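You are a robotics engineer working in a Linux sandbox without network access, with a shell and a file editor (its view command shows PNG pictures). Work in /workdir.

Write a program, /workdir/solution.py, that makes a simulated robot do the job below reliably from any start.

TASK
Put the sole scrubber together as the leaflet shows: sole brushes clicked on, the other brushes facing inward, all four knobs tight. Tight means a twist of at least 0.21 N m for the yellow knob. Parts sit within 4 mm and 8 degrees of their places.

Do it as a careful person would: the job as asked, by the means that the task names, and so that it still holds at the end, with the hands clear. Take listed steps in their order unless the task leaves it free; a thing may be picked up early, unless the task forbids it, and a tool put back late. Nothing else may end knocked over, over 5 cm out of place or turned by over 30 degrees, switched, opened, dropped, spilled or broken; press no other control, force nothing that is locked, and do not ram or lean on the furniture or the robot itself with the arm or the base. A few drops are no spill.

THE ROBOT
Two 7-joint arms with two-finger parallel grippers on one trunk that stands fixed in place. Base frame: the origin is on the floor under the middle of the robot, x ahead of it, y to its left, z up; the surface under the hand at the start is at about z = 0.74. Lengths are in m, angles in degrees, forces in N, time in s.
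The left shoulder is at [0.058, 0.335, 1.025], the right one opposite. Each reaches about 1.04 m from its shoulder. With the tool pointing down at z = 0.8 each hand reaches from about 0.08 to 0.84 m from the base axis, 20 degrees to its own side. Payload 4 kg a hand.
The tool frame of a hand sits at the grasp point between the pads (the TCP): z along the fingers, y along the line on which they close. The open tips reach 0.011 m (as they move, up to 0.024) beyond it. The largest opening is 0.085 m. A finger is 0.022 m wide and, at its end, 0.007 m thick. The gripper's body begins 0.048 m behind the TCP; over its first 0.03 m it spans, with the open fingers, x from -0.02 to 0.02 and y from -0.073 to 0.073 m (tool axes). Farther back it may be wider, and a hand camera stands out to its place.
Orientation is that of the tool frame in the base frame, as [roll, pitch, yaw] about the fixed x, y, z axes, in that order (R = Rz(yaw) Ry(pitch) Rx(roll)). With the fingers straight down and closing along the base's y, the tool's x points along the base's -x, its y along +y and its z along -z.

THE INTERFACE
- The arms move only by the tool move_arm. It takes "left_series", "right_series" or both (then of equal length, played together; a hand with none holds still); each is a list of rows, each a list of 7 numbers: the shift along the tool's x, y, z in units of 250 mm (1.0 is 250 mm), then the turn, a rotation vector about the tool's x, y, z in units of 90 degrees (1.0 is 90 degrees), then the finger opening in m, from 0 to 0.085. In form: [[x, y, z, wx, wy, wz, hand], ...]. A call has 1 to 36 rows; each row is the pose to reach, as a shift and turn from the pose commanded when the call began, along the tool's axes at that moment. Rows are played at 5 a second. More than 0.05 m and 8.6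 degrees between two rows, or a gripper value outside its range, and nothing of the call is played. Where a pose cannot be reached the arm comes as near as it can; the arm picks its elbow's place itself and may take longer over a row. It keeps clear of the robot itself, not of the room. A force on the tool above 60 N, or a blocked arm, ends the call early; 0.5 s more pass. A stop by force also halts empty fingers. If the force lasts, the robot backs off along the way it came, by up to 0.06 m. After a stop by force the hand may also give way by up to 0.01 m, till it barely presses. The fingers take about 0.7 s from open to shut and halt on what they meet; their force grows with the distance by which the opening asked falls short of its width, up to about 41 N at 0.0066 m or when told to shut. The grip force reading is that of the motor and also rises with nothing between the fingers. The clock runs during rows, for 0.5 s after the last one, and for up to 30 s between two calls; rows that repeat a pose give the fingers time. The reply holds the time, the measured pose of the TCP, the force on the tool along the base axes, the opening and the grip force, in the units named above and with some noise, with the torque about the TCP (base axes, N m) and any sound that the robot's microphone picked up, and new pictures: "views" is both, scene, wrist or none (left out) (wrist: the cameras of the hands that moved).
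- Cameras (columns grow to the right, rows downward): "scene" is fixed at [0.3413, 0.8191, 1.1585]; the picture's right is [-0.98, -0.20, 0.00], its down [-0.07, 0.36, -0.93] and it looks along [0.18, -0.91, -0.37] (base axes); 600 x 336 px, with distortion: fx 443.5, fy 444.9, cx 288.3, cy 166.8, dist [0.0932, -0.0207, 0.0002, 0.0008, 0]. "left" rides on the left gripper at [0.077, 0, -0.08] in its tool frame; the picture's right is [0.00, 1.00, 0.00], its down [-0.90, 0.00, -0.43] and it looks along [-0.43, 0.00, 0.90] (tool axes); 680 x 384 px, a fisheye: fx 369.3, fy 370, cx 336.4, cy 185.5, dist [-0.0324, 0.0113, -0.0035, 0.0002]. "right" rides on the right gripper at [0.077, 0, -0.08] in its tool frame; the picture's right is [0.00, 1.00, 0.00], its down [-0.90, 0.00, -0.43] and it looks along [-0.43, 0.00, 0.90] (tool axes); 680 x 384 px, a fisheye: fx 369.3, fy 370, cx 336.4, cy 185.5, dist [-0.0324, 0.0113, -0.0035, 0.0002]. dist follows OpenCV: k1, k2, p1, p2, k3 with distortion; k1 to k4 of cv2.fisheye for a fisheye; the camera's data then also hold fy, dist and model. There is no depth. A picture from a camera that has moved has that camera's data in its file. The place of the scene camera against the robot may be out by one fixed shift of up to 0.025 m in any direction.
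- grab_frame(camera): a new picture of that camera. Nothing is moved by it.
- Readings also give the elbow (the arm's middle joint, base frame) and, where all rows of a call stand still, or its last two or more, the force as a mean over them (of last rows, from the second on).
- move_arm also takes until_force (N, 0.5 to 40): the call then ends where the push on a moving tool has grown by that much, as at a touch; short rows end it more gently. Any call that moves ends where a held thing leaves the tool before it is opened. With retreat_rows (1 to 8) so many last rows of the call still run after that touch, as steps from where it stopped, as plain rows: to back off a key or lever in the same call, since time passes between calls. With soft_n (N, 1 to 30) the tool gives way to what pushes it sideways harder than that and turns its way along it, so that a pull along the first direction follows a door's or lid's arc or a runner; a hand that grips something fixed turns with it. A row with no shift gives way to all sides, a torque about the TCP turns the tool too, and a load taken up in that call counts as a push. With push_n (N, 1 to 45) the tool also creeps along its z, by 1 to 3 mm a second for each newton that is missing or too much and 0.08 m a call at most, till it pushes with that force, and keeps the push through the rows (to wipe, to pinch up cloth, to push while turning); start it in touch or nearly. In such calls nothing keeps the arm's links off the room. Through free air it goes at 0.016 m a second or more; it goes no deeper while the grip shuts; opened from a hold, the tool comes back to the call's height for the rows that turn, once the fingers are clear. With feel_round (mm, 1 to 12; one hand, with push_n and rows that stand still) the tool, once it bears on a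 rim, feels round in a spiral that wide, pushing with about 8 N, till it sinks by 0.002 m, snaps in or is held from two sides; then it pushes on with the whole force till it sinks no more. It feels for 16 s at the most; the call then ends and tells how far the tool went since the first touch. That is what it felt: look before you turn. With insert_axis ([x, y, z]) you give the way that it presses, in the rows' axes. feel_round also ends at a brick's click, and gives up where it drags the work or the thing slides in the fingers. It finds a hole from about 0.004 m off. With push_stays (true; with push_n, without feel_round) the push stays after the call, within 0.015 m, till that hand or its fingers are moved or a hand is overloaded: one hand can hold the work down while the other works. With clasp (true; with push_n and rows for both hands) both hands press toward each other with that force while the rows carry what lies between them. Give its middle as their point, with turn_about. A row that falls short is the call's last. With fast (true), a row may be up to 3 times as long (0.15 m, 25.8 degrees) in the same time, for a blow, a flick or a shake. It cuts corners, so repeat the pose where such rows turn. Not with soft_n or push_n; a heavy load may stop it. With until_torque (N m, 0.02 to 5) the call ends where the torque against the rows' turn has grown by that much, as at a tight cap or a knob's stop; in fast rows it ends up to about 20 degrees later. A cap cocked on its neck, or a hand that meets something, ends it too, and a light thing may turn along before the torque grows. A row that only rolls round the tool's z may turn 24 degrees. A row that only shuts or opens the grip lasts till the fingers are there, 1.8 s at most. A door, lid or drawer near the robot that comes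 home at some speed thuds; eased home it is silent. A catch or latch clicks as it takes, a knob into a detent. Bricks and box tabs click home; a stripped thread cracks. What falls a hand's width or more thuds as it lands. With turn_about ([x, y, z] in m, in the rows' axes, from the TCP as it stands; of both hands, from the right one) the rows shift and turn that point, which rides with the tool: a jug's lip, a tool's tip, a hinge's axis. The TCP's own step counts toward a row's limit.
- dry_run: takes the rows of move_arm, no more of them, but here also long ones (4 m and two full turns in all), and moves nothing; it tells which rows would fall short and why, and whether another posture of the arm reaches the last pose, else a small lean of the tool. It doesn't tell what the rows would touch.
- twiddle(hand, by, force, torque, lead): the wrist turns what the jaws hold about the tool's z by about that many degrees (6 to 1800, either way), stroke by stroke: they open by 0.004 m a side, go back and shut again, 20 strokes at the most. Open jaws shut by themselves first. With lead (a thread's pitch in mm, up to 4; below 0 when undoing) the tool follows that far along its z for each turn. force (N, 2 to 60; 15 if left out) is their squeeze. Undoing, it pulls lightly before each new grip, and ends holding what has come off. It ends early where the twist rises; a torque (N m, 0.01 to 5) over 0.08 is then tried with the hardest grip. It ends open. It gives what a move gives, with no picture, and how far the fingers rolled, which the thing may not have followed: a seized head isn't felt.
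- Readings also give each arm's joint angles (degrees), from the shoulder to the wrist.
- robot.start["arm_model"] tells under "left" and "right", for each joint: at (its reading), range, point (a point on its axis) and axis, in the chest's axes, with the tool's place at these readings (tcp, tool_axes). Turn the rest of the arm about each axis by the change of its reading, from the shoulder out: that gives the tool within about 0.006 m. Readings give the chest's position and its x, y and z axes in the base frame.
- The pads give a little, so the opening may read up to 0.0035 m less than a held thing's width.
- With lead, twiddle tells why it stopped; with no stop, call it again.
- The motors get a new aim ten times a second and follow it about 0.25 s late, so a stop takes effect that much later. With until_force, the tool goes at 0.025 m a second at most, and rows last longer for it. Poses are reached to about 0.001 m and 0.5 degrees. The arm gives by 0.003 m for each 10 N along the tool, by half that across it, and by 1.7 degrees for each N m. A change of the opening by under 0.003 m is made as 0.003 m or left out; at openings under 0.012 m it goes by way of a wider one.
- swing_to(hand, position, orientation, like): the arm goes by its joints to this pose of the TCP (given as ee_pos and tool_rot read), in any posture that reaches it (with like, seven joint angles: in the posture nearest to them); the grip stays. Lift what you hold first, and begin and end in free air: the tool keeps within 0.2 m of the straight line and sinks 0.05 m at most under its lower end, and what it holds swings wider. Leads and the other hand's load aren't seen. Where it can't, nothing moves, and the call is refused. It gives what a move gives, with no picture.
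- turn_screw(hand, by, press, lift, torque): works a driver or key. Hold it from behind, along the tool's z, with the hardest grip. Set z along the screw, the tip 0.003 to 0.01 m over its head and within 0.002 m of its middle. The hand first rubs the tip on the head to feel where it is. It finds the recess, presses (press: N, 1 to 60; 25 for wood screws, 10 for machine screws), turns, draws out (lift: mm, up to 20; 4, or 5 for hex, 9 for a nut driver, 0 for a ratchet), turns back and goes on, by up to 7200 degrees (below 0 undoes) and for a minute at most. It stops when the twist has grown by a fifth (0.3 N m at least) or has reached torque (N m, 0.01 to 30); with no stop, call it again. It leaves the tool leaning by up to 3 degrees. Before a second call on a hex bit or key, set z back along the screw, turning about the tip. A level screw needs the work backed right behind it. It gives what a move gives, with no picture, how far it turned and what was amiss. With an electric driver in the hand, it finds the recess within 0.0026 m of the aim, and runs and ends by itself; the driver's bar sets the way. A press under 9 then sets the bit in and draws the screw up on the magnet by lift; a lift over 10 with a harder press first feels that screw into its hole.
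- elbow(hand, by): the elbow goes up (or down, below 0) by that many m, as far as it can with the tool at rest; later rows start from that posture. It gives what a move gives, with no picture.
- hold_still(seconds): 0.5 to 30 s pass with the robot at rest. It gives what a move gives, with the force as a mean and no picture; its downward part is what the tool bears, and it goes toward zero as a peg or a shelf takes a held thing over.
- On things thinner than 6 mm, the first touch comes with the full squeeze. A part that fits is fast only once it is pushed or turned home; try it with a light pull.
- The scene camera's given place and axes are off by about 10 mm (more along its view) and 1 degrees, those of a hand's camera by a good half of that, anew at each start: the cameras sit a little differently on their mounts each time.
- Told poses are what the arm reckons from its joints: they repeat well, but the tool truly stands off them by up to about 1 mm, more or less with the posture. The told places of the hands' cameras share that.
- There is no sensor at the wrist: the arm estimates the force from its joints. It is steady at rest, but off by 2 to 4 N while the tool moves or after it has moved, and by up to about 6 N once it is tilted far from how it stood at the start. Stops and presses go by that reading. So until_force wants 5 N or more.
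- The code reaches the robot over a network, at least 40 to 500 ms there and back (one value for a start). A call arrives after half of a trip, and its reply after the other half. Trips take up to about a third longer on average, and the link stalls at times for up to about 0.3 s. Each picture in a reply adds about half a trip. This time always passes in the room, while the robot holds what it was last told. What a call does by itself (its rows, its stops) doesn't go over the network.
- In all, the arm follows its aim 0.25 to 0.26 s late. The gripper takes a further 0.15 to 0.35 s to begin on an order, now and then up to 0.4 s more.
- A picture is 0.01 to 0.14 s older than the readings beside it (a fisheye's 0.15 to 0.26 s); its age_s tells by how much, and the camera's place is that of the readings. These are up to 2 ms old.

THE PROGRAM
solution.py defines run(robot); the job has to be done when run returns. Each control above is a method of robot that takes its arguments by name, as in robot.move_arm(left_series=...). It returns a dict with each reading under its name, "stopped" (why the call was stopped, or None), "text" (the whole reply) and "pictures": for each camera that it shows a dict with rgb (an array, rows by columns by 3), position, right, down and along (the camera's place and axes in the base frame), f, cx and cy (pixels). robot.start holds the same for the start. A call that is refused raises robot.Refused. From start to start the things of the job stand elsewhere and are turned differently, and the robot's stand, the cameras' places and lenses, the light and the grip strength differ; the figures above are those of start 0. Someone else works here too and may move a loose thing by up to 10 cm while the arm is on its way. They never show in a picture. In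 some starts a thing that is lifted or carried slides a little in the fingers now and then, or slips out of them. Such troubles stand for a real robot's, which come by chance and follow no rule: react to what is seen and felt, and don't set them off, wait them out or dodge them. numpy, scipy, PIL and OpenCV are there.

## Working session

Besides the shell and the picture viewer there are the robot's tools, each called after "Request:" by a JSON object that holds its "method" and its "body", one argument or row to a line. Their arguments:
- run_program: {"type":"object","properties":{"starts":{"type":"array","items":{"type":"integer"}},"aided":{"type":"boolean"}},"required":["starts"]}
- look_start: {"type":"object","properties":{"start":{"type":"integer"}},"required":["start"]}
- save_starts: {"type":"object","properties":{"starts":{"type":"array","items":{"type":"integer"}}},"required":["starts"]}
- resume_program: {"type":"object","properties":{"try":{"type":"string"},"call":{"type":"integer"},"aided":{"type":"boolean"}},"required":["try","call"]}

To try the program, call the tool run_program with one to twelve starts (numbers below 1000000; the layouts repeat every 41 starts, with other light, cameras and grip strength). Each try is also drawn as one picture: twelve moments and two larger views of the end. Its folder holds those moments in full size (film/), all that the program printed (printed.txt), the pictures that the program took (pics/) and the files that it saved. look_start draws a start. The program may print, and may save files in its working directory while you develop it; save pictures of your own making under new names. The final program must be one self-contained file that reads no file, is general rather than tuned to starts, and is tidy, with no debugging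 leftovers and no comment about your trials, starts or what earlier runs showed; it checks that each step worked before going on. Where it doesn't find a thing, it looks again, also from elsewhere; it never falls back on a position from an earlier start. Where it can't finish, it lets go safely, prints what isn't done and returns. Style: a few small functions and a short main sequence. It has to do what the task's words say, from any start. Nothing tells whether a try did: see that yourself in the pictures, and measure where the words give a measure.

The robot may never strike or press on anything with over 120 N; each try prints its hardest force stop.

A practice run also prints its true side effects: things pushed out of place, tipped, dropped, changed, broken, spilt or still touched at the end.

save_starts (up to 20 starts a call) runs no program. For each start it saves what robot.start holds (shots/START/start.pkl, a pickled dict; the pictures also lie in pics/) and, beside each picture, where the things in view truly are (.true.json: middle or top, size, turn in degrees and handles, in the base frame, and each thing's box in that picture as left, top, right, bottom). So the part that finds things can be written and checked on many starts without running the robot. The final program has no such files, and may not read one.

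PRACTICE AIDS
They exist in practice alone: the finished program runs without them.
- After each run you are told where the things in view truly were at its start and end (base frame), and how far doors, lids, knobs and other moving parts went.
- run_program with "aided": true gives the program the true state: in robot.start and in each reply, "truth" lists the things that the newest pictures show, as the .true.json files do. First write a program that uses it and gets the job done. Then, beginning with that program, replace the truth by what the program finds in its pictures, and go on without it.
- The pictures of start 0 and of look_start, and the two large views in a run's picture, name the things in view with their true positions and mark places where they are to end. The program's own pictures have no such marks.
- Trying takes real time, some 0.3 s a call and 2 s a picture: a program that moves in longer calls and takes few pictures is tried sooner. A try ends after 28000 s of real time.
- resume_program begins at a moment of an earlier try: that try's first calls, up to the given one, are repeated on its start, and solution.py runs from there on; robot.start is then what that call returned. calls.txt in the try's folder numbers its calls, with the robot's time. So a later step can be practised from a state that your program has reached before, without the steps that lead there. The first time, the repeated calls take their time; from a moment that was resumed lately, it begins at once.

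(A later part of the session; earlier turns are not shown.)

```bash
cd /workdir && cat src/a_head.py src/b_parts.py src/c_vision.py
```

```text
"""Puts the sole scrubber together with two arms, in the order of its leaflet."""
from collections import namedtuple
from functools import lru_cache
from itertools import combinations, islice, product, takewhile

import cv2
import numpy as np
from numpy.linalg import inv, norm
from scipy.spatial.transform import Rotation

TABLE = 0.74
HOVER = 0.857       # what hangs above this height clears the posts
TRANSIT = 0.93      # swings begin and end above this height
WIDEST = 0.085
STEEPEST = 124      # fingers that work on the bench point at least so many degrees away from straight up
LEAD = 0.00125      # how far a knob sinks in a turn
ATTEMPTS = 12
LOW, HIGH = np.array([0.32, -0.54]), np.array([0.92, 0.54])      # the part of the bench that is searched
X, Y, UP = np.eye(3)
ANY_WAY = np.eye(6)      # the three shifts and three turns that a fit may make
ON_TABLE, NO_WAY = ANY_WAY[:, [0, 1, 5]], ANY_WAY[:, :0]


class Trouble(Exception):
    """A step did not work out."""


def require(condition, complaint):
    if not condition:
        raise Trouble(complaint)


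# ---------------------------------------------------------------- geometry

def unit(vector):
    return np.asarray(vector, float) / max(norm(vector), 1e-9)


def rot(axis, degrees):
    return cv2.Rodrigues(unit(axis) * np.radians(degrees))[0]


def pose(position=(0, 0, 0), turn=np.eye(3)):
    matrix = np.eye(4)
    matrix[:3, :3], matrix[:3, 3] = turn, position
    return matrix


def carry(frame, points):
    return np.asarray(points) @ frame[:3, :3].T + frame[:3, 3]


def shifted(frame, shift):
    return pose(frame[:3, 3] + shift, frame[:3, :3])


def backed(tool, distance):
    return shifted(tool, -distance * tool[:3, 2])


def turned(frame, axis, degrees, about):
    """The frame turned round an axis through a point."""
    return pose(about, rot(axis, degrees)) @ shifted(frame, -about)


def turn_between(a, b):
    return np.degrees(norm(cv2.Rodrigues(a[:3, :3].T @ b[:3, :3])[0]))


def gap(a, b):
    return norm(a[:3, 3] - b[:3, 3])


def tilt(frame):
    return np.degrees(np.arccos(np.clip(frame[2, 2], -1, 1)))


def heading(frame):
    return np.degrees(np.arctan2(frame[1, 0], frame[0, 0]))


def down(yaw, pitch=0.0):
    """Fingers down, camera on the side of yaw, fingertips leaning toward that side by pitch."""
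    return rot(UP, yaw) @ np.diag([1.0, -1.0, -1.0]) @ rot(Y, pitch)


def ways_of(tool, numbers):
    """Some of the shifts along a tool's axes (0 to 2) and of the turns round them (3 to 5)."""
    return np.kron(np.eye(2), tool[:3, :3])[:, numbers]


def ramp(value, low, high):
    return np.clip((value - low) / (high - low), 0, 1)


# ---------------------------------------------------------------- the parts

class Solid:
    """An upright prism of one colour; its size and the middle of its underside are given in mm."""

    def __init__(self, colour, size, foot=(0, 0, 0), sides=4, facing=0):
        self.colour, self.half, self.facing = colour, np.array(size) / 2000, facing
        self.middle = np.array(foot) / 1000 + UP * self.half[2]
        angles = (np.arange(sides) + (sides == 4) / 2) * 2 * np.pi / sides
        ring = np.c_[np.cos(angles), np.sin(angles), 0 * angles] * (2 ** 0.5 if sides == 4 else 1)
        self.corners = self.middle + np.r_[ring - UP, ring + UP] * self.half
        grid = np.array(list(product(*(np.linspace(-1, 1, int(length / 6) + 2) for length in size))))
        skin = grid[np.abs(grid).max(1) == 1]
        if sides != 4:
            skin[:, :2] /= np.maximum(norm(skin[:, :2], axis=1), 1)[:, None]
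        self.skin = self.middle + skin * self.half


def spot(colour, diameter, place):
    """A round patch on the top of a part or, at height 0, on its underside."""
    return Solid(colour, (diameter, diameter, 0), place, 12, 1 if place[2] else -1)


POSTS = [(x, y) for y in (40, -64) for x in (-94.5, 94.5)]
STUDS = [(0, 33), (0, -57)]
MODELS = {
    'base': [Solid('green', (224, 220, 13)), Solid('green', (111, 26, 39), (0, 93, 0)),
             spot('hole', 12, (-47, -98, 13.5)), spot('hole', 12, (47, -98, 13.5)), spot('pale', 14, (0, -98, 13.5)),
             *[Solid(None, (8, 8, 104), (x, y, 0)) for x, y in POSTS]],
    'holder': [Solid('black', (108, 30, 20))],
    'cream sole brush': [Solid('cream', (29, 150, 14)), Solid('cream', (24, 145, 21), (0, 0, 12))],
    'black sole brush': [Solid('black', (29, 150, 13)), Solid('black', (23, 143, 21), (0, 0, 12))],
    'toe brush': [Solid('wood', (90, 13, 85)), Solid('red', (76, 18, 37), (0, -15.5, 42))],
    'sleeve': [spot('bore', 11, (0, 0, 38)), Solid(None, (20, 20, 38), sides=12)],
    'side brush': [Solid('wood', (22, 147, 39.5), (-14, 0, 0)), Solid('blue', (27, 136, 31), (11, 0, 4)),
                   *[spot('hole', 11, (-14, y, z)) for y in (-52, 52) for z in (0, 39.5)]],
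    'knob': [Solid('yellow', (33, 33, 12), (0, 0, 7), 6), Solid('yellow', (21, 21, 7), sides=12),
             spot('hole', 9, (0, 0, 19)), spot('hole', 9, (0, 0, 0))],
}
BASE, HOLDER, CREAM, BLACK, TOE, SLEEVE, SIDE, KNOB = MODELS
FALLEN_SLEEVE = [Solid('shine', (13, 13, 38), (-4, 0, 0), 12), MODELS[SLEEVE][1]]      # it mirrors the ceiling
PERIOD = {HOLDER: 180, CREAM: 180, BLACK: 180, SLEEVE: 30, KNOB: 60}      # a turn that leaves it looking the same

# The leaflet: each part, its place on the base, and how far it slides down into that place.
Seat = namedtuple('Seat', 'kind frame slide')
LEAFLET = [Seat(kind, pose(np.array(place) / 1000, rot(UP, yaw)), slide / 1000) for kind, place, yaw, slide in [
    (CREAM, (0, -12, 14), 0, 7),
    *[(BLACK, (x, -12, 14), 0, 7) for x in (47, -47)],
    (TOE, (0, 93, 18), 0, 22),
    *[(SLEEVE, (x, y, 14), 0, 90) for x, y in POSTS],
    *[(SIDE, (x, -12, 53), yaw, 51) for x, yaw in ((80.5, 180), (-80.5, 0))],
    *[(KNOB, (x, y, 100), 0, 4) for x, y in POSTS]]]


class Part:
    """A thing of a kind at a pose, and how many points of its outline were shown and hit when it was last seen."""

    def __init__(self, kind, frame, shape=None):
        self.kind, self.frame, self.shape = kind, frame, shape or MODELS[kind]
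        self.hits = self.shown = 0

    @property
    def solids(self):
        return FALLEN_SLEEVE if self.kind == SLEEVE and self.frame[2, 2] < 0.7 else self.shape

    @property
    def match(self):
        return self.hits / max(self.shown, 1)

    @property
    def corners(self):
        return carry(self.frame, np.vstack([solid.corners for solid in self.solids]))

    @property
    def skin(self):
        return carry(self.frame, np.vstack([solid.skin for solid in self.solids if not solid.facing]))

    @property
    def middle(self):
        corners = self.corners
        return (corners.min(0) + corners.max(0)) / 2

    def distance(self, points):
        """How near the points come to the boxes round its solids; below 0 inside."""
        local = self.frame[:3, :3].T @ np.reshape(points - self.frame[:3, 3], (-1, 3)).T
        return min((np.abs(local - solid.middle[:, None]) - solid.half[:, None]).max(0).min(initial=1)
                   for solid in self.solids)


def resting(kind, turn, place=(0, 0)):
    """A part turned like that, on the table (a toe brush only stands in its holder) with its middle over place."""
    part = Part(kind, pose(turn=turn))
    floor = TABLE + 0.0035 * (kind == TOE and tilt(part.frame) < 1)
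    part.frame[:3, 3] = *(place[:2] - part.middle[:2]), floor - part.corners[:, 2].min()
    return part


def toppled(part):
    return tilt(part.frame) > 35


def twins(kind, frame):
    """The poses in which a part lies just as it does in this one."""
    frames = [frame @ pose(turn=rot(UP, turn)) for turn in range(0, 360, PERIOD.get(kind, 360))]
    if kind in (SLEEVE, SIDE) and abs(frame[2, 2]) < 0.7:
        frames += [twin @ turned(np.eye(4), X, 180, UP * 0.0195) for twin in frames]
    return frames


def finger_reach(opening):
    """How far the fingertips stand beyond the TCP."""
    return 0.057 * np.sqrt(1 - ((opening / 2 - 0.0055) / 0.057) ** 2) - 0.033


@lru_cache(maxsize=None)
def hand_solids(millimetres):
    """Boxes round a gripper at that opening: six for the fingers, then its palm, wrist and camera."""
    half, tip = millimetres / 2, finger_reach(millimetres / 1000) * 1000
    knuckle = max(half + 32, 50)
    finger = [(22, half + 9, tip - 20, tip), (24, half + 15, tip - 40, tip - 20), (38, knuckle, -48, tip - 40)]
    return [*[Solid(None, (width, outer - half, front - back), (0, side * (outer + half) / 2, back))
              for width, outer, back, front in finger for side in (1, -1)],
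            Solid(None, (40, 2 * max(knuckle, 60), 120), (0, 0, -168)),
            Solid(None, (84, 84, 180), (0, 0, -248)), Solid(None, (60, 50, 62), (70, 0, -130))]


def hand(tool, opening):
    return Part('hand', tool, hand_solids(round(opening * 1000)))


# ---------------------------------------------------------------- rests and grips

# A way to lie on the table, upright first: the part's turn, the solids that show from above, and how to pinch it:
# the hand's yaw, the width between the pads, how high the fingertips end, and where, from the part's middle (mm).
Rest = namedtuple('Rest', 'turn telling yaw width lowest places', defaults=[(0,), 0, 0, 0, ()])
UPRIGHT, ENDS = np.eye(3), [(0, 48), (0, -48)]
RESTS = {
    BASE: [Rest(UPRIGHT)],
    HOLDER: [Rest(UPRIGHT)],
    CREAM: [Rest(UPRIGHT, (0,), 90, 28, 4, [(0, 0), (0, 12), (0, -12)]),
            Rest(rot(Y, 96), (0, 1), 90, 35, 6, ENDS), Rest(rot(Y, 180), (0,), 90, 28, 12, ENDS)],
    TOE: [Rest(UPRIGHT, (0, 1), 0, 32, 58, [(x, 0) for x in (0, 20, -20, 31, -31)]),
          Rest(rot(X, 90)), Rest(rot(X, 67)), Rest(rot(X, -90), (0, 1), 0, 37, 15, [(22, 18), (-22, 18)])],
    SLEEVE: [Rest(UPRIGHT, (0,), 0, 20, 21, [(0, 0)]), Rest(rot(Y, 90), (0,), 0, 20, 1.5, [(0, 0)])],
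    SIDE: [Rest(UPRIGHT, (0, 1), 90, 50, 12, [(0, 0), (0, 15), (0, -15)]),
           Rest(rot(Y, 90), (0,), 90, 40, 18, ENDS), Rest(rot(Y, -90), (1,), 90, 40, 6, ENDS)],
    KNOB: [Rest(UPRIGHT, (0,), 90, 31, 4, [(0, 0)]), Rest(rot(Y, 63), (0, 1), 0, 31, 2, [(2, 0)]),
           Rest(rot(Y, 90), (0, 1), 0, 31, 1.5, [(7, 0)]), Rest(rot(X, 90), (0, 1), 90, 31, 1.5, [(0, -7)]),
           Rest(rot(Y, 180), (0,), 90, 31, 1.5, [(0, 2), (0, -2)])],
}
RESTS[BLACK] = RESTS[CREAM]
TOE_BACK = 0.007      # from the middle of the toe brush's plate to its back

# A grip: the tool's pose in the part's frame, the width between the pads, the opening on the way in, a cost, what it is
# good for (to 'mount' the part, to 'pass' it to the other hand, or only to 'move' it), and how the pads square it up.
Grip = namedtuple('Grip', 'frame width opening cost use squaring', defaults=[np.eye(4)])


@lru_cache(maxsize=None)
def pinches(kind, number):
    """Grips from above on a part in one of its rests, straight down or leaning round the line of closing."""
    rest, small = RESTS[kind][number], kind in (KNOB, SLEEVE)
    model, width, grips = resting(kind, rest.turn if small else rest.turn.round()), rest.width / 1000, []
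    use, room = ('move' if small else 'pass', 0.014) if number else ('mount', 0.01)
    pitches = (0, 20, -20, 40, -40, 50, -50) if number else (0, 10, -10, 20, -20, 30, -30, 42, -42)
    for pitch, place, flip in product(pitches, rest.places, (0, 180)):
        turn = down(rest.yaw + flip, pitch)
        pad = np.array([*place, rest.lowest + np.abs(turn[2]) @ (11, 0, 10)]) / 1000 + UP * TABLE
        tool = pose(pad - turn[:, 2] * (finger_reach(width) - 0.01), turn)
        if Part('hand', tool, hand_solids(rest.width)[6:]).distance(model.skin) > 0.004:
            frame = inv(model.frame) @ tool
            cost = (180 - tilt(frame)) / 10 if use == 'move' else abs(pitch) / 30 + 0.3 * any(place)
            grips.append(Grip(frame, width, width + room, cost, use))
    return grips


@lru_cache(maxsize=None)
def makeshifts(kind):
    """Pinches for moving an upright brush that is far off or hemmed in: askew, high up or near an end."""
    grips = []
    for grip, roll in product(pinches(kind, 0)[:2], (10, -10, 20, -20)):
        slope, askew = np.sin(np.radians(abs(roll))), turned(np.eye(4), X, roll, UP * 0.012)
        frame = shifted(grip.frame @ askew, UP * slope * 0.025)
        grips.append(Grip(frame, grip.width + slope * 0.008, grip.opening + slope * 0.03, 2 + abs(roll) / 10, 'move', askew))
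    for grip, (along, up) in product(pinches(kind, 0)[::3] if kind != TOE else [], ((0, 0.014), (0.04, 0), (-0.04, 0))):
        grips.append(grip._replace(frame=shifted(grip.frame, (0, along, up)), cost=grip.cost + 2, use='move'))
    return grips


@lru_cache(maxsize=None)
def spans():
    """Grips on the back of the toe brush, across its whole length, which the fingers only just span."""
    return [Grip(pose((x, TOE_BACK - 0.009 + finger_reach(WIDEST), 0.0425), rot(X, -90) @ down(yaw)),
                 WIDEST, WIDEST, 1 + abs(x) * 80, 'pass') for x in (0, 0.008, -0.008, 0.016, -0.016) for yaw in (0, 180)]


def grips_on(part):
    """The grips of the rest that the part's pose is nearest to."""
    number = int(np.argmax([rest.turn[2] @ part.frame[2, :3] for rest in RESTS[part.kind]]))
    if part.kind in (KNOB, SLEEVE):
        return pinches(part.kind, number)
    if part.kind == TOE and number in (1, 2):
        return spans() + pinches(TOE, 0) + makeshifts(TOE)
    return pinches(part.kind, number) if number else pinches(part.kind, 0) + makeshifts(part.kind)


# ---------------------------------------------------------------- seeing

class Lens:
    """What is learnt about a hand camera: how it sits on its mount, and its colour cast."""

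    def __init__(self):
        self.offset, self.white = np.zeros(6), None


class View:
    """One picture of a hand camera, as maps of how much each pixel shows each colour."""

    def __init__(self, picture, lens, gripper):
        self.picture, self.lens = picture, lens
        self.told = np.array([picture['right'], picture['down'], picture['along']], float).T
        self.free = np.ones(picture['rgb'].shape[:2], np.float32)
        for solid in gripper.solids[:7]:
            shadow = self.pixels(carry(gripper.frame, solid.skin))
            cv2.fillConvexPoly(self.free, cv2.convexHull(shadow.astype(np.int32)), 0)
        self.free = cv2.erode(self.free, np.ones((5, 5) if lens.offset.any() else (25, 25)))
        self.colours = self.sort_colours()

    @property
    def centre(self):
        return self.picture['position'] + self.told @ self.lens.offset[:3]

    @property
    def axes(self):
        return self.told @ cv2.Rodrigues(self.lens.offset[3:])[0]

    def pixels(self, points):
        local, picture = (points - self.centre) @ self.axes, self.picture
        radius = np.hypot(local[..., 0], local[..., 1]) + 1e-9
        angle = np.minimum(np.arctan2(radius, local[..., 2]), 1.5)
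        scale = angle * np.polyval([*picture['dist'][::-1], 1], angle * angle) / radius
        return local[..., :2] * scale[..., None] * (picture['f'], picture['fy']) + (picture['cx'], picture['cy'])
< truncated lines 339-354 >
..., cv2.getStructuringElement(cv2.MORPH_ELLIPSE, (45, 45)))
        return {
            'green': ramp(-red, 0.06, 0.24) * ramp(-blue, -0.02, 0.06),
            'yellow': ramp(-blue, 0.1, 0.65) * ramp(cv2.erode(blue, np.ones((5, 5))), -0.5, -0.6),
            'wood': ramp(-blue, 0.08, 0.26) * ramp(red, 0.02, 0.12) * ramp(red, 0.5, 0.38) * ramp(blue, -0.68, -0.55),
            'red': ramp(red + blue, 0.08, 0.35) * ramp(red, 0.08, 0.25),
            'blue': ramp(blue, 0.14, 0.34) * ramp(light, -0.3, -0.6),
            'black': ramp(np.exp(light), 0.6, 0.3) * ramp(tint, 0.22, 0.12),
            'cream': ramp(blur(red - blue, 1), 0.04, 0.12) * ramp(tint, 0.32, 0.24) * ramp(light, 0.15, 0.0),
            'bore': hole * ramp(blur(pale * rim, 2) / (blur(rim, 2) + 1e-6), 0.3, 0.6),
            'shine': ramp(light - ground, 0.08, 0.28) * ramp(light, -0.15, 0.05) * ramp(tint, 0.16, 0.1),
            'rough': ramp(blur(np.abs(light - blur(light, 1.5)), 1.5), 0.015, 0.045),
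            'hole': hole,
            'pale': pale,
        }


def read(image, pixels):
    return cv2.remap(image, pixels.astype(np.float32), None, cv2.INTER_LINEAR)


def blur(image, sigma):
    return cv2.GaussianBlur(image, (0, 0), sigma)


def plane(low, high, cell, height):
    """A level grid of points; rows run along x, columns along y."""
    axes = [np.arange(low[i], high[i], cell) for i in (0, 1)]
    return np.stack(np.meshgrid(*axes, height, indexing='ij'), -1)[:, :, 0]


def dark_spots(grey):
    """How much each pixel belongs to a small round patch that is darker than what surrounds it."""
    spots = np.zeros_like(grey)
    for size in (17, 45):
        dark = ramp(grey / cv2.morphologyEx(grey, cv2.MORPH_CLOSE, np.ones((size, size))), 0.85, 0.5)
        _, labels, boxes, _ = cv2.connectedComponentsWithStats((dark > 0.5).astype(np.uint8))
        longest = boxes[:, 2:4].max(1)
        compact = (longest < size) & (boxes[:, 4] > 0.3 * longest ** 2)
        spots = np.maximum(spots, dark * cv2.dilate(compact[labels].astype(np.uint8), np.ones((5, 5))))
    return spots


def hidden(eye, points, part, solid, others):
    """Which points of a solid other solids hide from the eye, or merge with by having its colour."""
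    blocks = [(other, block) for other in {part, *others} for block in other.solids
              if not block.facing and not (other is part and (block is solid or not block.colour))]
    if not blocks:
        return np.zeros(len(points), bool)
    axes = np.array([other.frame[:3, :3] for other, _ in blocks])
    middles = np.array([carry(other.frame, block.middle) for other, block in blocks])
    halves = np.array([block.half * (1 if len(block.corners) == 8 else (0.85, 0.85, 1)) for _, block in blocks]) - 3e-4
    start, rays = (eye - middles)[:, None] @ axes, (points - eye) @ axes + 1e-9
    near, far = (-halves[:, None] - start) / rays, (halves[:, None] - start) / rays
    enter, leave = np.minimum(near, far).max(2), np.maximum(near, far).min(2)
    alike = np.array([[block.colour == solid.colour] for _, block in blocks])
    return ((enter < leave) & (leave > 0) & ((enter < 0.995) | alike)).any(0)


def outline(view, part, solid, others):
    """Points of the solid's outline that the view shows, with their pixels and outward directions."""
    corners = carry(part.frame, solid.corners)
    local = (corners - view.centre) @ view.axes
    if local[:, 2].min() < 0.01 or (solid.facing and unit(view.centre - corners[0]) @ part.frame[:3, 2] * solid.facing < 0.3):
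        return [], [], []
    hull = corners[cv2.convexHull((local[:, :2] / local[:, 2:]).astype(np.float32), returnPoints=False).ravel()]
    sides = np.roll(hull, -1, 0) - hull
    counts = np.ceil(norm(sides, axis=1) / 0.004 + 1e-6).astype(int)
    along = np.repeat(sides, counts, 0)
    points = np.repeat(hull, counts, 0) + along * np.concatenate([(np.arange(n) + 0.5) / n for n in counts])[:, None]
    pixels = view.pixels(points)
    outward = (view.pixels(points + along * 0.01) - pixels)[:, ::-1] * (1, -1)
    outward /= norm(outward, axis=1)[:, None] + 1e-9
    shown = read(view.free, pixels[:, None] + outward[:, None] * [[-3], [3]]).min(1) == 1
    if shown.any():
        shown[shown] = ~hidden(view.centre, points[shown], part, solid, others)
    return points[shown], pixels[shown], outward[shown]


def edge_misses(view, part, others, reach):
    """Outline points, their outward directions, and how many pixels farther out the colour really ends."""
    found = [(np.zeros((0, 3)), np.zeros((0, 2)), np.zeros(0))]
    steps = np.arange(-reach - 2, reach + 2.25, 0.5)
    places = steps[4:-4] + 0.25
    for solid in part.solids:
        points, pixels, outward = outline(view, part, solid, others) if solid.colour else ([], [], [])
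        if len(points):
            soft = 2.5 if solid.colour == 'shine' else 1
            total = np.cumsum(read(view.colours[solid.colour], pixels[:, None] + outward[:, None] * steps[:, None] * soft), 1)
            drop = (2 * total[:, 4:-4] - total[:, :-8] - total[:, 8:]) / 4
            best = np.argmax(drop - 0.2 * np.abs(places) / reach, 1)
            near = np.maximum(drop, 0) ** 4 * (np.abs(places - places[best, None]) < 1.6) + 1e-12
            misses = (near * places).sum(1) / near.sum(1) + 0.5
            found.append((points, outward / soft, np.where(drop.max(1) > 0.35, misses, np.nan)))
    return [np.concatenate(column) for column in zip(*found)]


def fit(parts, views, others=(), reaches=(10, 7, 4, 3), lens=None, freedom=ON_TABLE):
    """Moves the parts, and the lens if one is given, till their outlines lie on the edges in the views."""
    ends = 6 + freedom.shape[1] * np.arange(len(parts) + 1)
    stiffness = np.diag([1e5] * 3 + [100] * 3)
    for reach in reaches:
        normal, pull = np.zeros((ends[-1], ends[-1])), np.zeros(ends[-1])
        normal[:6, :6] = stiffness / 10
        for part, first, last in zip(parts, ends, ends[1:]):
            normal[first:last, first:last] = freedom.T @ stiffness @ freedom
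            middle, part.hits, part.shown = part.middle, 0, 0
            for view in views:
                points, outward, misses = edge_misses(view, part, others, reach)
                part.hits += np.sum(np.abs(misses) < max(2, 0.4 / norm(view.centre - middle)))
                part.shown += len(misses)
                points, outward, misses = (column[np.isfinite(misses)] for column in (points, outward, misses))
                nudged = view.pixels(points + np.eye(3)[:, None] * 1e-4) - view.pixels(points)
                slope = (nudged * outward).sum(2).T / 1e-4
                rows = np.zeros((len(points), ends[-1]))
                rows[:, first:last] = np.c_[slope, np.cross(points - middle, slope)] @ freedom
                if lens:
                    rows[:, :6] = -np.c_[slope @ view.told, np.cross(points - view.centre, slope) @ view.axes]
                telling = norm(slope @ freedom[:3], axis=1) > 0.35 * norm(slope, axis=1)
                weighted = rows.T * telling / (1 + (misses / (reach / 3)) ** 2)
                normal += weighted @ rows
                pull += weighted @ misses
        step = np.linalg.solve(normal, pull)
        for part, first, last in zip(parts, ends, ends[1:]):
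            twist = freedom @ step[first:last]
            part.frame = shifted(turned(part.frame, twist[3:], np.degrees(norm(twist[3:])), part.middle), twist[:3])
        if lens:
            lens.offset = lens.offset + step[:6]


def correct(part, views, others, reaches, freedom=ON_TABLE):
    """Fits a part to the views, but keeps its old pose and says so if the newest view speaks against the fit."""
    before = part.frame
    fit([part], views, others, reaches, freedom=freedom)
    fit([part], views[-1:], others, (3,), freedom=NO_WAY)
    if part.match < 0.45 or part.shown < 8:
        part.frame = before
    return part.match >= 0.45 or part.shown < 8


def top_map(views, colour, grid):
    """How much of a colour the views show at the points of a grid; views from above count most."""
    total = weights = 0
    for view in views:
        pixels, rays = view.pixels(grid), view.centre - grid
        weight = (read(view.free, pixels) == 1) * (rays[..., 2] / norm(rays, axis=2)) ** 4
        total, weights = total + weight * read(view.colours[colour], pixels), weights + weight
    return (total / (weights + 1e-6)).astype(np.float32)


def paint(image, points, corner, cell):
    """Marks the convex area that the points span on a map seen from above."""
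    cells = np.round((points[:, :2] - corner)[:, ::-1] / cell * 16).astype(np.int32)
    return cv2.fillConvexPoly(image, cv2.convexHull(cells), 1, shift=4)


def stencil(part, colour, cell):
    """Weights for a top map: plus on the part's solids of that colour, minus on a band round them."""
    size = int(np.abs(part.corners[:, :2]).max() / cell) + 6
    inside = np.zeros((2 * size + 1, 2 * size + 1), np.uint8)
    for solid in part.solids:
        if solid.colour == colour:
            paint(inside, carry(part.frame, solid.corners), -size * cell, cell)
    band = cv2.dilate(inside, np.ones((9, 9))) - cv2.dilate(inside, np.ones((3, 3)))
    return (inside / inside.sum() - band / band.sum()).astype(np.float32)


def islands(top, longest):
    """A top map without the patches that are longer than so many cells."""
    _, labels, boxes, _ = cv2.connectedComponentsWithStats((top > 0.55).astype(np.uint8))
    return top * cv2.dilate((boxes[:, 2:4].max(1) < longest)[labels].astype(np.uint8), np.ones((3, 3)))


def sightings(kind, rest, views, low=LOW, high=HIGH):
    """Rough poses of parts of a kind that rest like that between two corners of the bench, the likeliest first."""
    cell = {BASE: 0.005, SLEEVE: 0.0015}.get(kind, 0.0025)
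    model = resting(kind, rest.turn)
    telling = [model.solids[number] for number in rest.telling]
    grid = plane(low, high, cell, carry(model.frame, telling[-1].middle)[2])
    maps = {solid.colour: top_map(views, solid.colour, grid) for solid in telling}
    if 'shine' in maps:
        maps['shine'] = islands(maps['shine'], 0.052 / cell)
    period = PERIOD.get(kind, 360) if abs(rest.turn[2, 2]) > 0.99 else 180 if kind == SLEEVE else 360
    yaws = np.arange(0, period, 30 if period == 30 else 10)
    scores = np.array([np.min([cv2.filter2D(top, -1, stencil(resting(kind, rot(UP, yaw) @ rest.turn), colour, cell),
                                            borderType=cv2.BORDER_CONSTANT) for colour, top in maps.items()], 0)
                       for yaw in yaws])
    while scores.max() > (0.45 if 'shine' in maps else 0.15):
        turn, row, column = np.unravel_index(scores.argmax(), scores.shape)
        yield resting(kind, rot(UP, yaws[turn]) @ rest.turn, grid[row, column])
        alike = np.abs((yaws - yaws[turn] + 180) % 360 - 180) < (55 if period == 360 else 361)
        room = int(0.02 / cell)
        scores[alike, max(row - room, 0):row + room + 1, max(column - room, 0):column + room + 1] = 0


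def bristle_colour(brush, views):
    """How far the views have their colour where a brush's bristles should show; that tells its head from its foot."""
    bristles, seen = brush.solids[1], [np.zeros(20)]
    points = carry(brush.frame, bristles.skin)
    for view in views:
        pixels = view.pixels(points)[None]
        shown = (read(view.free, pixels)[0] == 1) & ~hidden(view.centre, points, brush, bristles, [])
        seen.append(read(view.colours[bristles.colour], pixels)[0, shown])
    return np.concatenate(seen).mean()


def grain(sole, views):
    """From -1 to 1, how far the views are rough on a sole brush's bristles and smooth on its plate."""
    scores = []
    for solid, sign in zip(sole.solids, (-1, 1)):
        spine = carry(sole.frame, solid.middle + Y * np.linspace(-0.06, 0.06, 25)[:, None])
        if spine[12, 2] > sole.middle[2] - 0.004:
            scores.append(sign * (2 * top_map(views, 'rough', spine[None] + UP * 0.008).mean() - 1))
    return np.mean(scores)


def propped(part):
    """Whether a part leans or lies on something, instead of resting on the table."""
    nearest = max(rest.turn[2] @ part.frame[2, :3] for rest in RESTS[part.kind])
    return nearest < np.cos(np.radians(7)) or part.corners[:, 2].min() > TABLE + 0.007


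def merit(part, views):
    """How well a fitted part explains the views."""
    score = (part.hits - 70 * propped(part)) / (part.shown + 10)
    if part.solids is FALLEN_SLEEVE:
        return score - 0.12
    if part.kind in (TOE, SIDE):
        return score * (1 + bristle_colour(part, views))
    if part.kind in (CREAM, BLACK):
        return score + 0.3 * (grain(part, views) if toppled(part) else min(grain(part, views), 0) + 0.5)
    return score


def likeliest(tried, views, known):
    """The best of some fitted parts; if none fits well, they are also tried leaning or lying on something."""
    ranked = sorted(tried, key=lambda part: -merit(part, views))
    loosened = [Part(part.kind, part.frame) for part in ranked[:10] if ranked[0].match < 0.8]
    for part in loosened:
        fit([part], views, known, (20, 14, 10, 7, 4, 3, 3), freedom=ANY_WAY)
    loosened = [part for part in loosened if propped(part) and part.corners[:, 2].min() > TABLE - 0.005]
    return max(ranked[:1] + loosened, key=lambda part: merit(part, views), default=None)


def find(kind, count, views, known, rests, low=LOW, high=HIGH):
    """Up to so many parts of a kind, in any of these rests, that the views show besides the known ones."""
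    def new(part):
        alike = [other for other in known + found if MODELS[other.kind][0].colour == MODELS[kind][0].colour]
        return all(other.distance(part.middle) > 0.004 for other in alike)

    tried, found = [], []
    for rest in rests if count else []:
        fresh = filter(new, islice(sightings(kind, rest, views, low, high), 80))
        tried += islice(fresh, count + 4 if kind != TOE and abs(rest.turn[2, 2]) > 0.99 else 4 * count + 4)
    while len(found) < count:
        for part in tried:
            if not found or norm(part.middle - found[-1].middle) < 0.1:
                fit([part], views, known + found)
        best = likeliest(list(filter(new, tried)), views, known + found)
        if not best or not new(best) or merit(best, views) < 0.5:
            break
        found.append(best)
        tried = list(filter(new, tried))
    return found


def calibrate(lens, views, rough):
    """Learns how a lens sits from its views of the base, and returns the base; each quarter turn is tried."""
    trials = []
    for turn in (0, 90, 180, 270):
        base, lens.offset = Part(BASE, rough.frame @ pose(turn=rot(UP, turn))), np.zeros(6)
        fit([base], views, reaches=(24, 14))
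        fit([base], views, reaches=(20, 14, 10, 7, 4, 3), lens=lens)
        trials.append((base, lens.offset))
    base, lens.offset = max(trials, key=lambda trial: trial[0].match)
    return base
```

```bash
cd /workdir && cat src/d_arm.py src/e_plan.py
```

```text
# ---------------------------------------------------------------- the arms

class Arm:
    UPPER, FORE, HAND, STRETCH = 0.421, 0.314, 0.31, 0.722

    def __init__(self, robot, side):
        self.robot, self.side, self.sign = robot, side, 1 if side == 'left' else -1
        self.shoulder = np.array([0.06, 0.335 * self.sign, 1.025])
        self.lens, self.opening, self.parked, self.heard = Lens(), WIDEST, False, ''
        self.part = self.grip = self.hold = None      # what it holds, by which grip, and how that lies in the tool
        self.note(robot.start)

    def note(self, reply):
        turn = Rotation.from_euler('xyz', reply[self.side + '_tool_rot'], degrees=True).as_matrix()
        self.tool, self.width = pose(reply[self.side + '_ee_pos'], turn), reply[self.side + '_grip_width']
        self.heard += ' '.join(line for line in reply['text'].splitlines() if line.startswith('heard'))
        if self.part:
            self.part.frame = self.tool @ self.hold

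    def call(self, control, **arguments):
        """Runs a control, makes sure that a held part is still there, and returns why it stopped early, if it did."""
        reply = getattr(self.robot, control)(**arguments)
        self.note(reply)
        self.parked, stopped = False, reply['stopped'] or ''
        if self.part and ('left the tool' in stopped or not self.squeezing):
            kind, self.part = self.part.kind, None
            raise Trouble(f'the {kind} slipped out of the fingers')
        return stopped

    @property
    def squeezing(self):
        return self.width > self.opening + 0.0025

    def wrist(self, tool):
        return tool[:3, 3] - self.HAND * tool[:3, 2] - self.shoulder

    def joints(self, tool):
        """The joint angles for a pose, with the elbow up."""
        x, y, z = wrist = self.wrist(tool)
        a, b, c = self.UPPER, self.FORE, norm(wrist)
        bearing, elbow = np.arctan2(y, x), np.arccos(np.clip((c * c - a * a - b * b) / (2 * a * b), -1, 1))
        lean = np.arccos(z / c) - np.arctan2(b * np.sin(elbow), a + b * np.cos(elbow))
        rest = (rot(UP, np.degrees(bearing)) @ rot(Y, np.degrees(lean + elbow))).T @ tool[:3, :3]
        return np.degrees([-self.sign * bearing, lean, 0, elbow, self.sign * np.arctan2(rest[1, 2], rest[0, 2]),
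                           np.arccos(np.clip(rest[2, 2], -1, 1)), self.sign * np.arctan2(-rest[2, 1], rest[2, 0])])

    def strain(self, tool):
        """Near 0 for an easy pose, 1 at the edge of what the arm can do, and infinite beyond."""
        if norm(self.wrist(tool)) > self.STRETCH:
            return np.inf
        elbow, roll, bend, twist = np.abs(self.joints(tool)[3:])
        room = min(elbow - 21, 140 - elbow, 150 - roll, bend - 15, 112 - bend, (165 - twist) / 2)
        return 1 / (1 + room / 10) if room > 0 else np.inf

    def gripper(self):
        return hand(self.tool, self.width)

    def look(self):
        return View(self.robot.grab_frame(camera=self.side)['pictures'][self.side], self.lens, self.gripper())

    def follow(self, poses, **options):
        """Plays poses of the tool as rows."""
        steps = inv(self.tool) @ np.array(poses)
        turns = Rotation.from_matrix(steps[:, :3, :3]).as_rotvec(degrees=True)
        rows = np.c_[steps[:, :3, 3] / 0.25, turns / 90, np.full(len(steps), self.opening)]
        return self.call('move_arm', **{self.side + '_series': rows.tolist()}, **options)

    def line(self, goal, stride):
        count = int(min(34, max(gap(self.tool, goal) / stride, turn_between(self.tool, goal) / 6))) + 1
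        turn = cv2.Rodrigues(self.tool[:3, :3].T @ goal[:3, :3])[0]
        return [pose(self.tool[:3, 3] * (1 - share) + goal[:3, 3] * share,
                     self.tool[:3, :3] @ cv2.Rodrigues(turn * share)[0])
                for share in np.arange(1, count + 1) / count] + [goal]

    def move(self, goal, stride=0.025):
        """Goes straight to a pose through free air, and once more if it ends beside it."""
        for _ in range(2):
            stopped = self.follow(self.line(goal, stride))
            require(not stopped, f'the {self.side} arm was {stopped}')
            if gap(self.tool, goal) < 0.003:
                break
        require(gap(self.tool, goal) < 0.01, f'the {self.side} arm fell short')

    def feel(self, goal, force=6, stride=0.004):
        """Goes slowly toward a pose, and tells whether it touched something on the way."""
        return bool(self.follow(self.line(goal, stride), until_force=force))

    def press(self, force, **options):
        """Pushes straight down."""
        return self.follow([self.tool] * 4, push_n=force, insert_axis=(-self.tool[2, :3]).tolist(), **options)

    def fingers(self, opening):
        self.opening = float(np.clip(opening, 0, WIDEST))
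        self.follow([self.tool])

    def spread(self, opening):
        if abs(self.opening - opening) > 0.002:
            self.fingers(opening)

    def swing_straight(self, tool):
        angles = Rotation.from_matrix(tool[:3, :3]).as_euler('xyz', degrees=True)
        stopped = self.call('swing_to', hand=self.side, position=tool[:3, 3].tolist(), orientation=angles.tolist(),
                            like=self.joints(tool).tolist())
        require(not stopped, f'the swing of the {self.side} arm was {stopped}')

    def swing(self, tool):
        """Goes to a pose by its joints, by way of an easy pose if there is no direct way."""
        try:
            self.swing_straight(tool)
        except self.robot.Refused:
            self.swing_straight(pose((0.52, 0.2 * self.sign, 1.06), down(0)))
            self.swing_straight(tool)

    def above(self, tool, height):
        """The pose raised till all that the hand carries is that high, and drawn in if the arm needs it."""
        things = [hand(tool, self.width)] + ([Part(self.part.kind, tool @ self.hold)] if self.part else [])
        tool = shifted(tool, UP * max(height - min(thing.corners[:, 2].min() for thing in things), 0))
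        wrist = self.wrist(tool)
        excess = norm(wrist[:2]) - np.sqrt((self.STRETCH - 0.0005) ** 2 - wrist[2] ** 2)
        return shifted(tool, -unit(wrist * (1, 1, 0)) * max(excess, 0))

    def rise(self):
        for height in (HOVER, TRANSIT):
            goal = self.above(self.tool, height)
            if goal[2, 3] - self.tool[2, 3] > 0.005:
                self.move(goal)

    def travel(self, tool):
        """Goes up, and over to a pose high above the given one."""
        self.rise()
        self.swing(self.above(tool, TRANSIT))

    def park(self):
        if not self.parked:
            self.travel(pose((0.36, 0.5 * self.sign, 1.1), down(30 * self.sign)))
            self.parked = True

    def reach_for(self, part, grip):
        goal = part.frame @ grip.frame
        self.feel(goal)
        require(gap(self.tool, goal) < 0.005, f'the fingers met something by the {part.kind}')

    def grasp(self, part, grip):
        self.fingers(grip.width - 0.012)
        if abs(self.width - grip.width) > (0.004 if grip.use == 'mount' else 0.008):
            self.fingers(grip.opening)
            raise Trouble(f'the fingers did not close on the {part.kind} as they should')
        hold = inv(grip.frame)
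        hold[2, 3] = (inv(self.tool) @ part.frame)[2, 3]
        self.part, self.grip, self.hold = part, grip, grip.squaring @ hold

    def let_go(self, room=0.009):
        self.part = None
        self.fingers(self.width + room)


# ---------------------------------------------------------------- planning

Way = namedtuple('Way', 'cost arm grip frame')      # an arm has a grip on a part that is at a frame
Route = namedtuple('Route', 'cost pick put')


def cheapest(choices):
    return min((choice for choice in choices if choice and choice[0] < np.inf), key=lambda choice: choice[0], default=None)


def without(things, *parts):
    return [thing for thing in things if thing not in parts]


def points_near(place, things):
    """Points on the things that a hand at that place could meet."""
    points = np.vstack([np.zeros((0, 3))] + [thing.skin for thing in things])
    return points[(norm(points - place, axis=1) < 0.22) & (points[:, 2] > TABLE + 0.002)]


def crowding(tool, opening, points):
    """A cost that grows as a hand that comes to a pose nears the points, and is infinite if it meets them or the table."""
    gripper = hand(tool, opening)
    if gripper.corners[:, 2].min() < TABLE:
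        return np.inf
    room = min(gripper.distance(points), 0.02)
    if room > 0.0005 and tilt(tool) < 175:
        room = min(room, hand(backed(tool, 0.055), opening).distance(points))
    return 0.008 / (room + 0.004) if room > 0.0005 else np.inf


def ways(arms, part, grips, things):
    """The easiest way for each arm and grip to hold a part among the things, and to lift it clear."""
    points, frames = points_near(part.middle, without(things, part)), twins(part.kind, part.frame)
    rise = UP * (HOVER - part.corners[:, 2].min())
    for grip, arm in product(grips, arms):
        tools = [(frame @ grip.frame, frame) for frame in frames if tilt(frame @ grip.frame) > STEEPEST]
        strains = [(arm.strain(shifted(tool, rise)), tool, frame) for tool, frame in tools]
        best = Way(np.inf, arm, grip, None)
        for strain, tool, frame in sorted(strains, key=lambda entry: entry[0]):
            if grip.cost + strain + 0.5 < best.cost and arm.strain(tool) < np.inf:
                best = cheapest([best, Way(grip.cost + strain + crowding(tool, grip.opening, points), arm, grip, frame)]) or best
        if best.cost < np.inf:
            yield best


def seat_ways(arms, seat, base, things):
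    """The ways to put a part into its seat; a knob has to be held from straight above."""
    grips = [grip for grip in pinches(seat.kind, 0) if seat.kind != KNOB or tilt(grip.frame) > 179]
    return ways(arms, Part(seat.kind, base.frame @ seat.frame), grips, things)


def pick_ways(arms, part, things):
    return ways(arms, part, grips_on(part), things)


def same_hand(picks, puts):
    """The cheapest route by one arm with one grip."""
    return cheapest(Route(pick.cost + put.cost, pick, put) for pick, put in product(picks, puts)
                    if pick.arm is put.arm and pick.grip is put.grip)


def meeting(giver, given, taker, taken):
    """The cost and the pose of a part in mid-air where one arm can take it from the other by these grips."""
    first, second = given[:3, 2], taken[:3, 2]
    across, below = unit(first - second), unit(first + second)
    choices = []
    for yaw, lean, x in product((0, 20, -20), (0, 20, 40), (0.5, 0.56)):
        turn = rot(UP, yaw) @ rot(Y, -lean) @ np.c_[-Y * giver.sign, -UP, X * giver.sign]
        frame = pose((x, 0, 0.99), turn @ np.c_[across, below, np.cross(across, below)].T)
        cost = giver.strain(frame @ given) + taker.strain(frame @ taken) + taker.strain(backed(frame @ taken, 0.13))
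        choices.append((cost, frame))
    return cheapest(choices) or (np.inf, None)


def two_hands(picks, puts):
    """The cheapest route with a pick by one arm and a put by the other, with room for both hands on the part."""
    best = Route(np.inf, None, None)
    for pick, put in sorted(product(picks, puts), key=lambda pair: pair[0].cost + pair[1].cost):
        given, taken, cost = pick.grip, put.grip, pick.cost + put.cost
        if pick.arm is not put.arm and cost + 2 < best.cost and -0.9 < given.frame[:3, 2] @ taken.frame[:3, 2] < 0.6:
            room = hand(taken.frame, taken.opening).distance(hand(given.frame, given.opening).skin)
            if room > 0.006:
                cost += 0.02 / room + meeting(pick.arm, given.frame, put.arm, taken.frame)[0]
                best = cheapest([best, Route(cost, pick, put)]) or best
    return cheapest([best])


def route(picks, puts):
    """The cheapest route by one hand or, for a brush that has toppled, by two."""
    return same_hand(picks, puts) or two_hands([pick for pick in picks if pick.grip.use == 'pass'], puts)


def free_places(area, kind, turn, things, margin):
    """Parts of a kind on bare spots between two corners of the bench, those before the robot's middle first."""
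    for spot in sorted(plane(*area, 0.02, TABLE).reshape(-1, 3), key=lambda spot: norm(spot[:2] - (0.5, 0))):
        points = points_near(spot, things)
        if norm(points[:, :2] - spot[:2], axis=1).min(initial=1) > margin + 0.012:
            for yaw in range(0, PERIOD.get(kind, 360) if turn is UPRIGHT else 360, 30):
                part = resting(kind, rot(UP, yaw) @ turn, spot)
                if np.all(np.abs(part.corners[:, :2] - np.clip(part.corners[:, :2], *area)) < 0.015):
                    if part.distance(points) > margin:
                        yield part


def handy(arms, part, things, puts):
    """Whether a part can be mounted from where it lies or, if it is a small one that has toppled, be stood up."""
    picks = list(pick_ways(arms, part, things))
    if part.kind in (KNOB, SLEEVE) and toppled(part):
        return any(tilt(pick.grip.frame) > STEEPEST for pick in picks)
    return bool(route(picks, puts))


def removal(bench, kind, picks, base, shunned=()):
    """A bare place and a route to it by one of the picks; it keeps clear of the scrubber with its base at that pose."""
    seats, things = [seat for seat in bench.unfilled if seat.kind == kind], [*bench.things, base, *shunned]
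    finished = things + [Part(seat.kind, base.frame @ seat.frame) for seat in bench.unfilled]
    earlier = [base] + [Part(seat.kind, base.frame @ seat.frame) for seat in takewhile(lambda seat: seat.kind != kind, LEAFLET)]
    puts = [way for seat in seats for way in seat_ways(bench.arms, seat, base, earlier)]
    for choosy, rest, margin in product((True, False), RESTS[kind], (0.04, 0.022, 0.012)):
        frames = twins(kind, pose(turn=rest.turn))
        fitting = [pick for pick in picks if any(tilt(frame @ pick.grip.frame) > STEEPEST for frame in frames)][:8]
        for place in islice(free_places(bench.area, kind, rest.turn, finished, margin), 150 if fitting else 0):
            best = cheapest(same_hand([pick], ways([pick.arm], place, [pick.grip], things)) for pick in fitting)
            if best and (not choosy or handy(bench.arms, place, finished, puts)):
                return place, best
    raise Trouble(f'there is no room to put the {kind} down')


def within_reach(arms, base):
    """Whether the arms can get at the seats that are hardest to reach, with the base at that pose."""
    return all(any(seat_ways(arms, seat, base, [])) for seat in reversed(LEAFLET) if seat.kind in (KNOB, TOE))


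def ahead_of(base, shift, things):
    """The things that the base would come too near if it were shifted so."""
    moved = Part(BASE, shifted(base.frame, shift))
    return [thing for thing in things if moved.distance(thing.skin) < min(0.012, base.distance(thing.skin) - 0.002)]


def base_shift(bench):
    """A shift of the base that brings all its seats well within reach, short and with little in its way."""
    def bother(shift):
        weights = [{KNOB: 0.03, SLEEVE: 0.03}.get(part.kind, 0.08) for part in ahead_of(bench.base, shift, bench.loose)]
        return norm(shift * (1, 1.5, 1)) + sum(weights)

    shifts = [np.array([x, y, 0]) / 100 for x in range(-12, 0) for y in range(-6, 7)]
    for shift in sorted(shifts, key=bother):
        if not ahead_of(bench.base, shift, bench.holders):
            if within_reach(bench.arms, Part(BASE, shifted(bench.base.frame, shift + X * 0.008))):
                return shift
    raise Trouble('the base cannot be brought within reach')


def choose(bench):
    """The cheapest route of a part into one of the seats that come next in the leaflet, with that part and seat."""
    kind, things, choices = bench.unfilled[0].kind, bench.things, []
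    picks = {part: list(pick_ways(bench.arms, part, things)) for part in bench.loose if part.kind == kind}
    require(picks, f'a {kind} is not in sight')
    for seat in (seat for seat in bench.unfilled if seat.kind == kind):
        puts = list(seat_ways(bench.arms, seat, bench.base, things))
        choices += [(route(found, puts), part, seat) for part, found in picks.items()]
    return min((choice for choice in choices if choice[0]), key=lambda choice: choice[0].cost, default=None)


def in_the_way(bench, part, seat):
    """Another part that lies in the seat, or that could no longer be gripped with the seat filled."""
    things, filled = without(bench.things, part), bench.seated(seat)
    for other in without(bench.loose, part):
        room = filled.distance(other.skin)
        if room < 0.15 and any(pick_ways(bench.arms, other, things)):
            if room < 0.003 or not any(pick_ways(bench.arms, other, things + [filled])):
                return other


def first_to_move(bench, parts):
    """One of these parts that can be gripped or, if all are hemmed in, a neighbour that keeps the fingers off."""
    def free(part, *gone):
        return any(pick_ways(bench.arms, part, without(bench.things, *gone)))

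    for count, part in product((0, 1, 2), parts):
        neighbours = sorted(without(bench.loose, part), key=lambda other: part.distance(other.skin))[:4]
        for gone in combinations(neighbours, count):
            if free(part, *gone):
                for other in filter(free, gone or [part]):
                    return other
    raise Trouble(f'the {parts[0].kind} cannot be gripped where it is')
```

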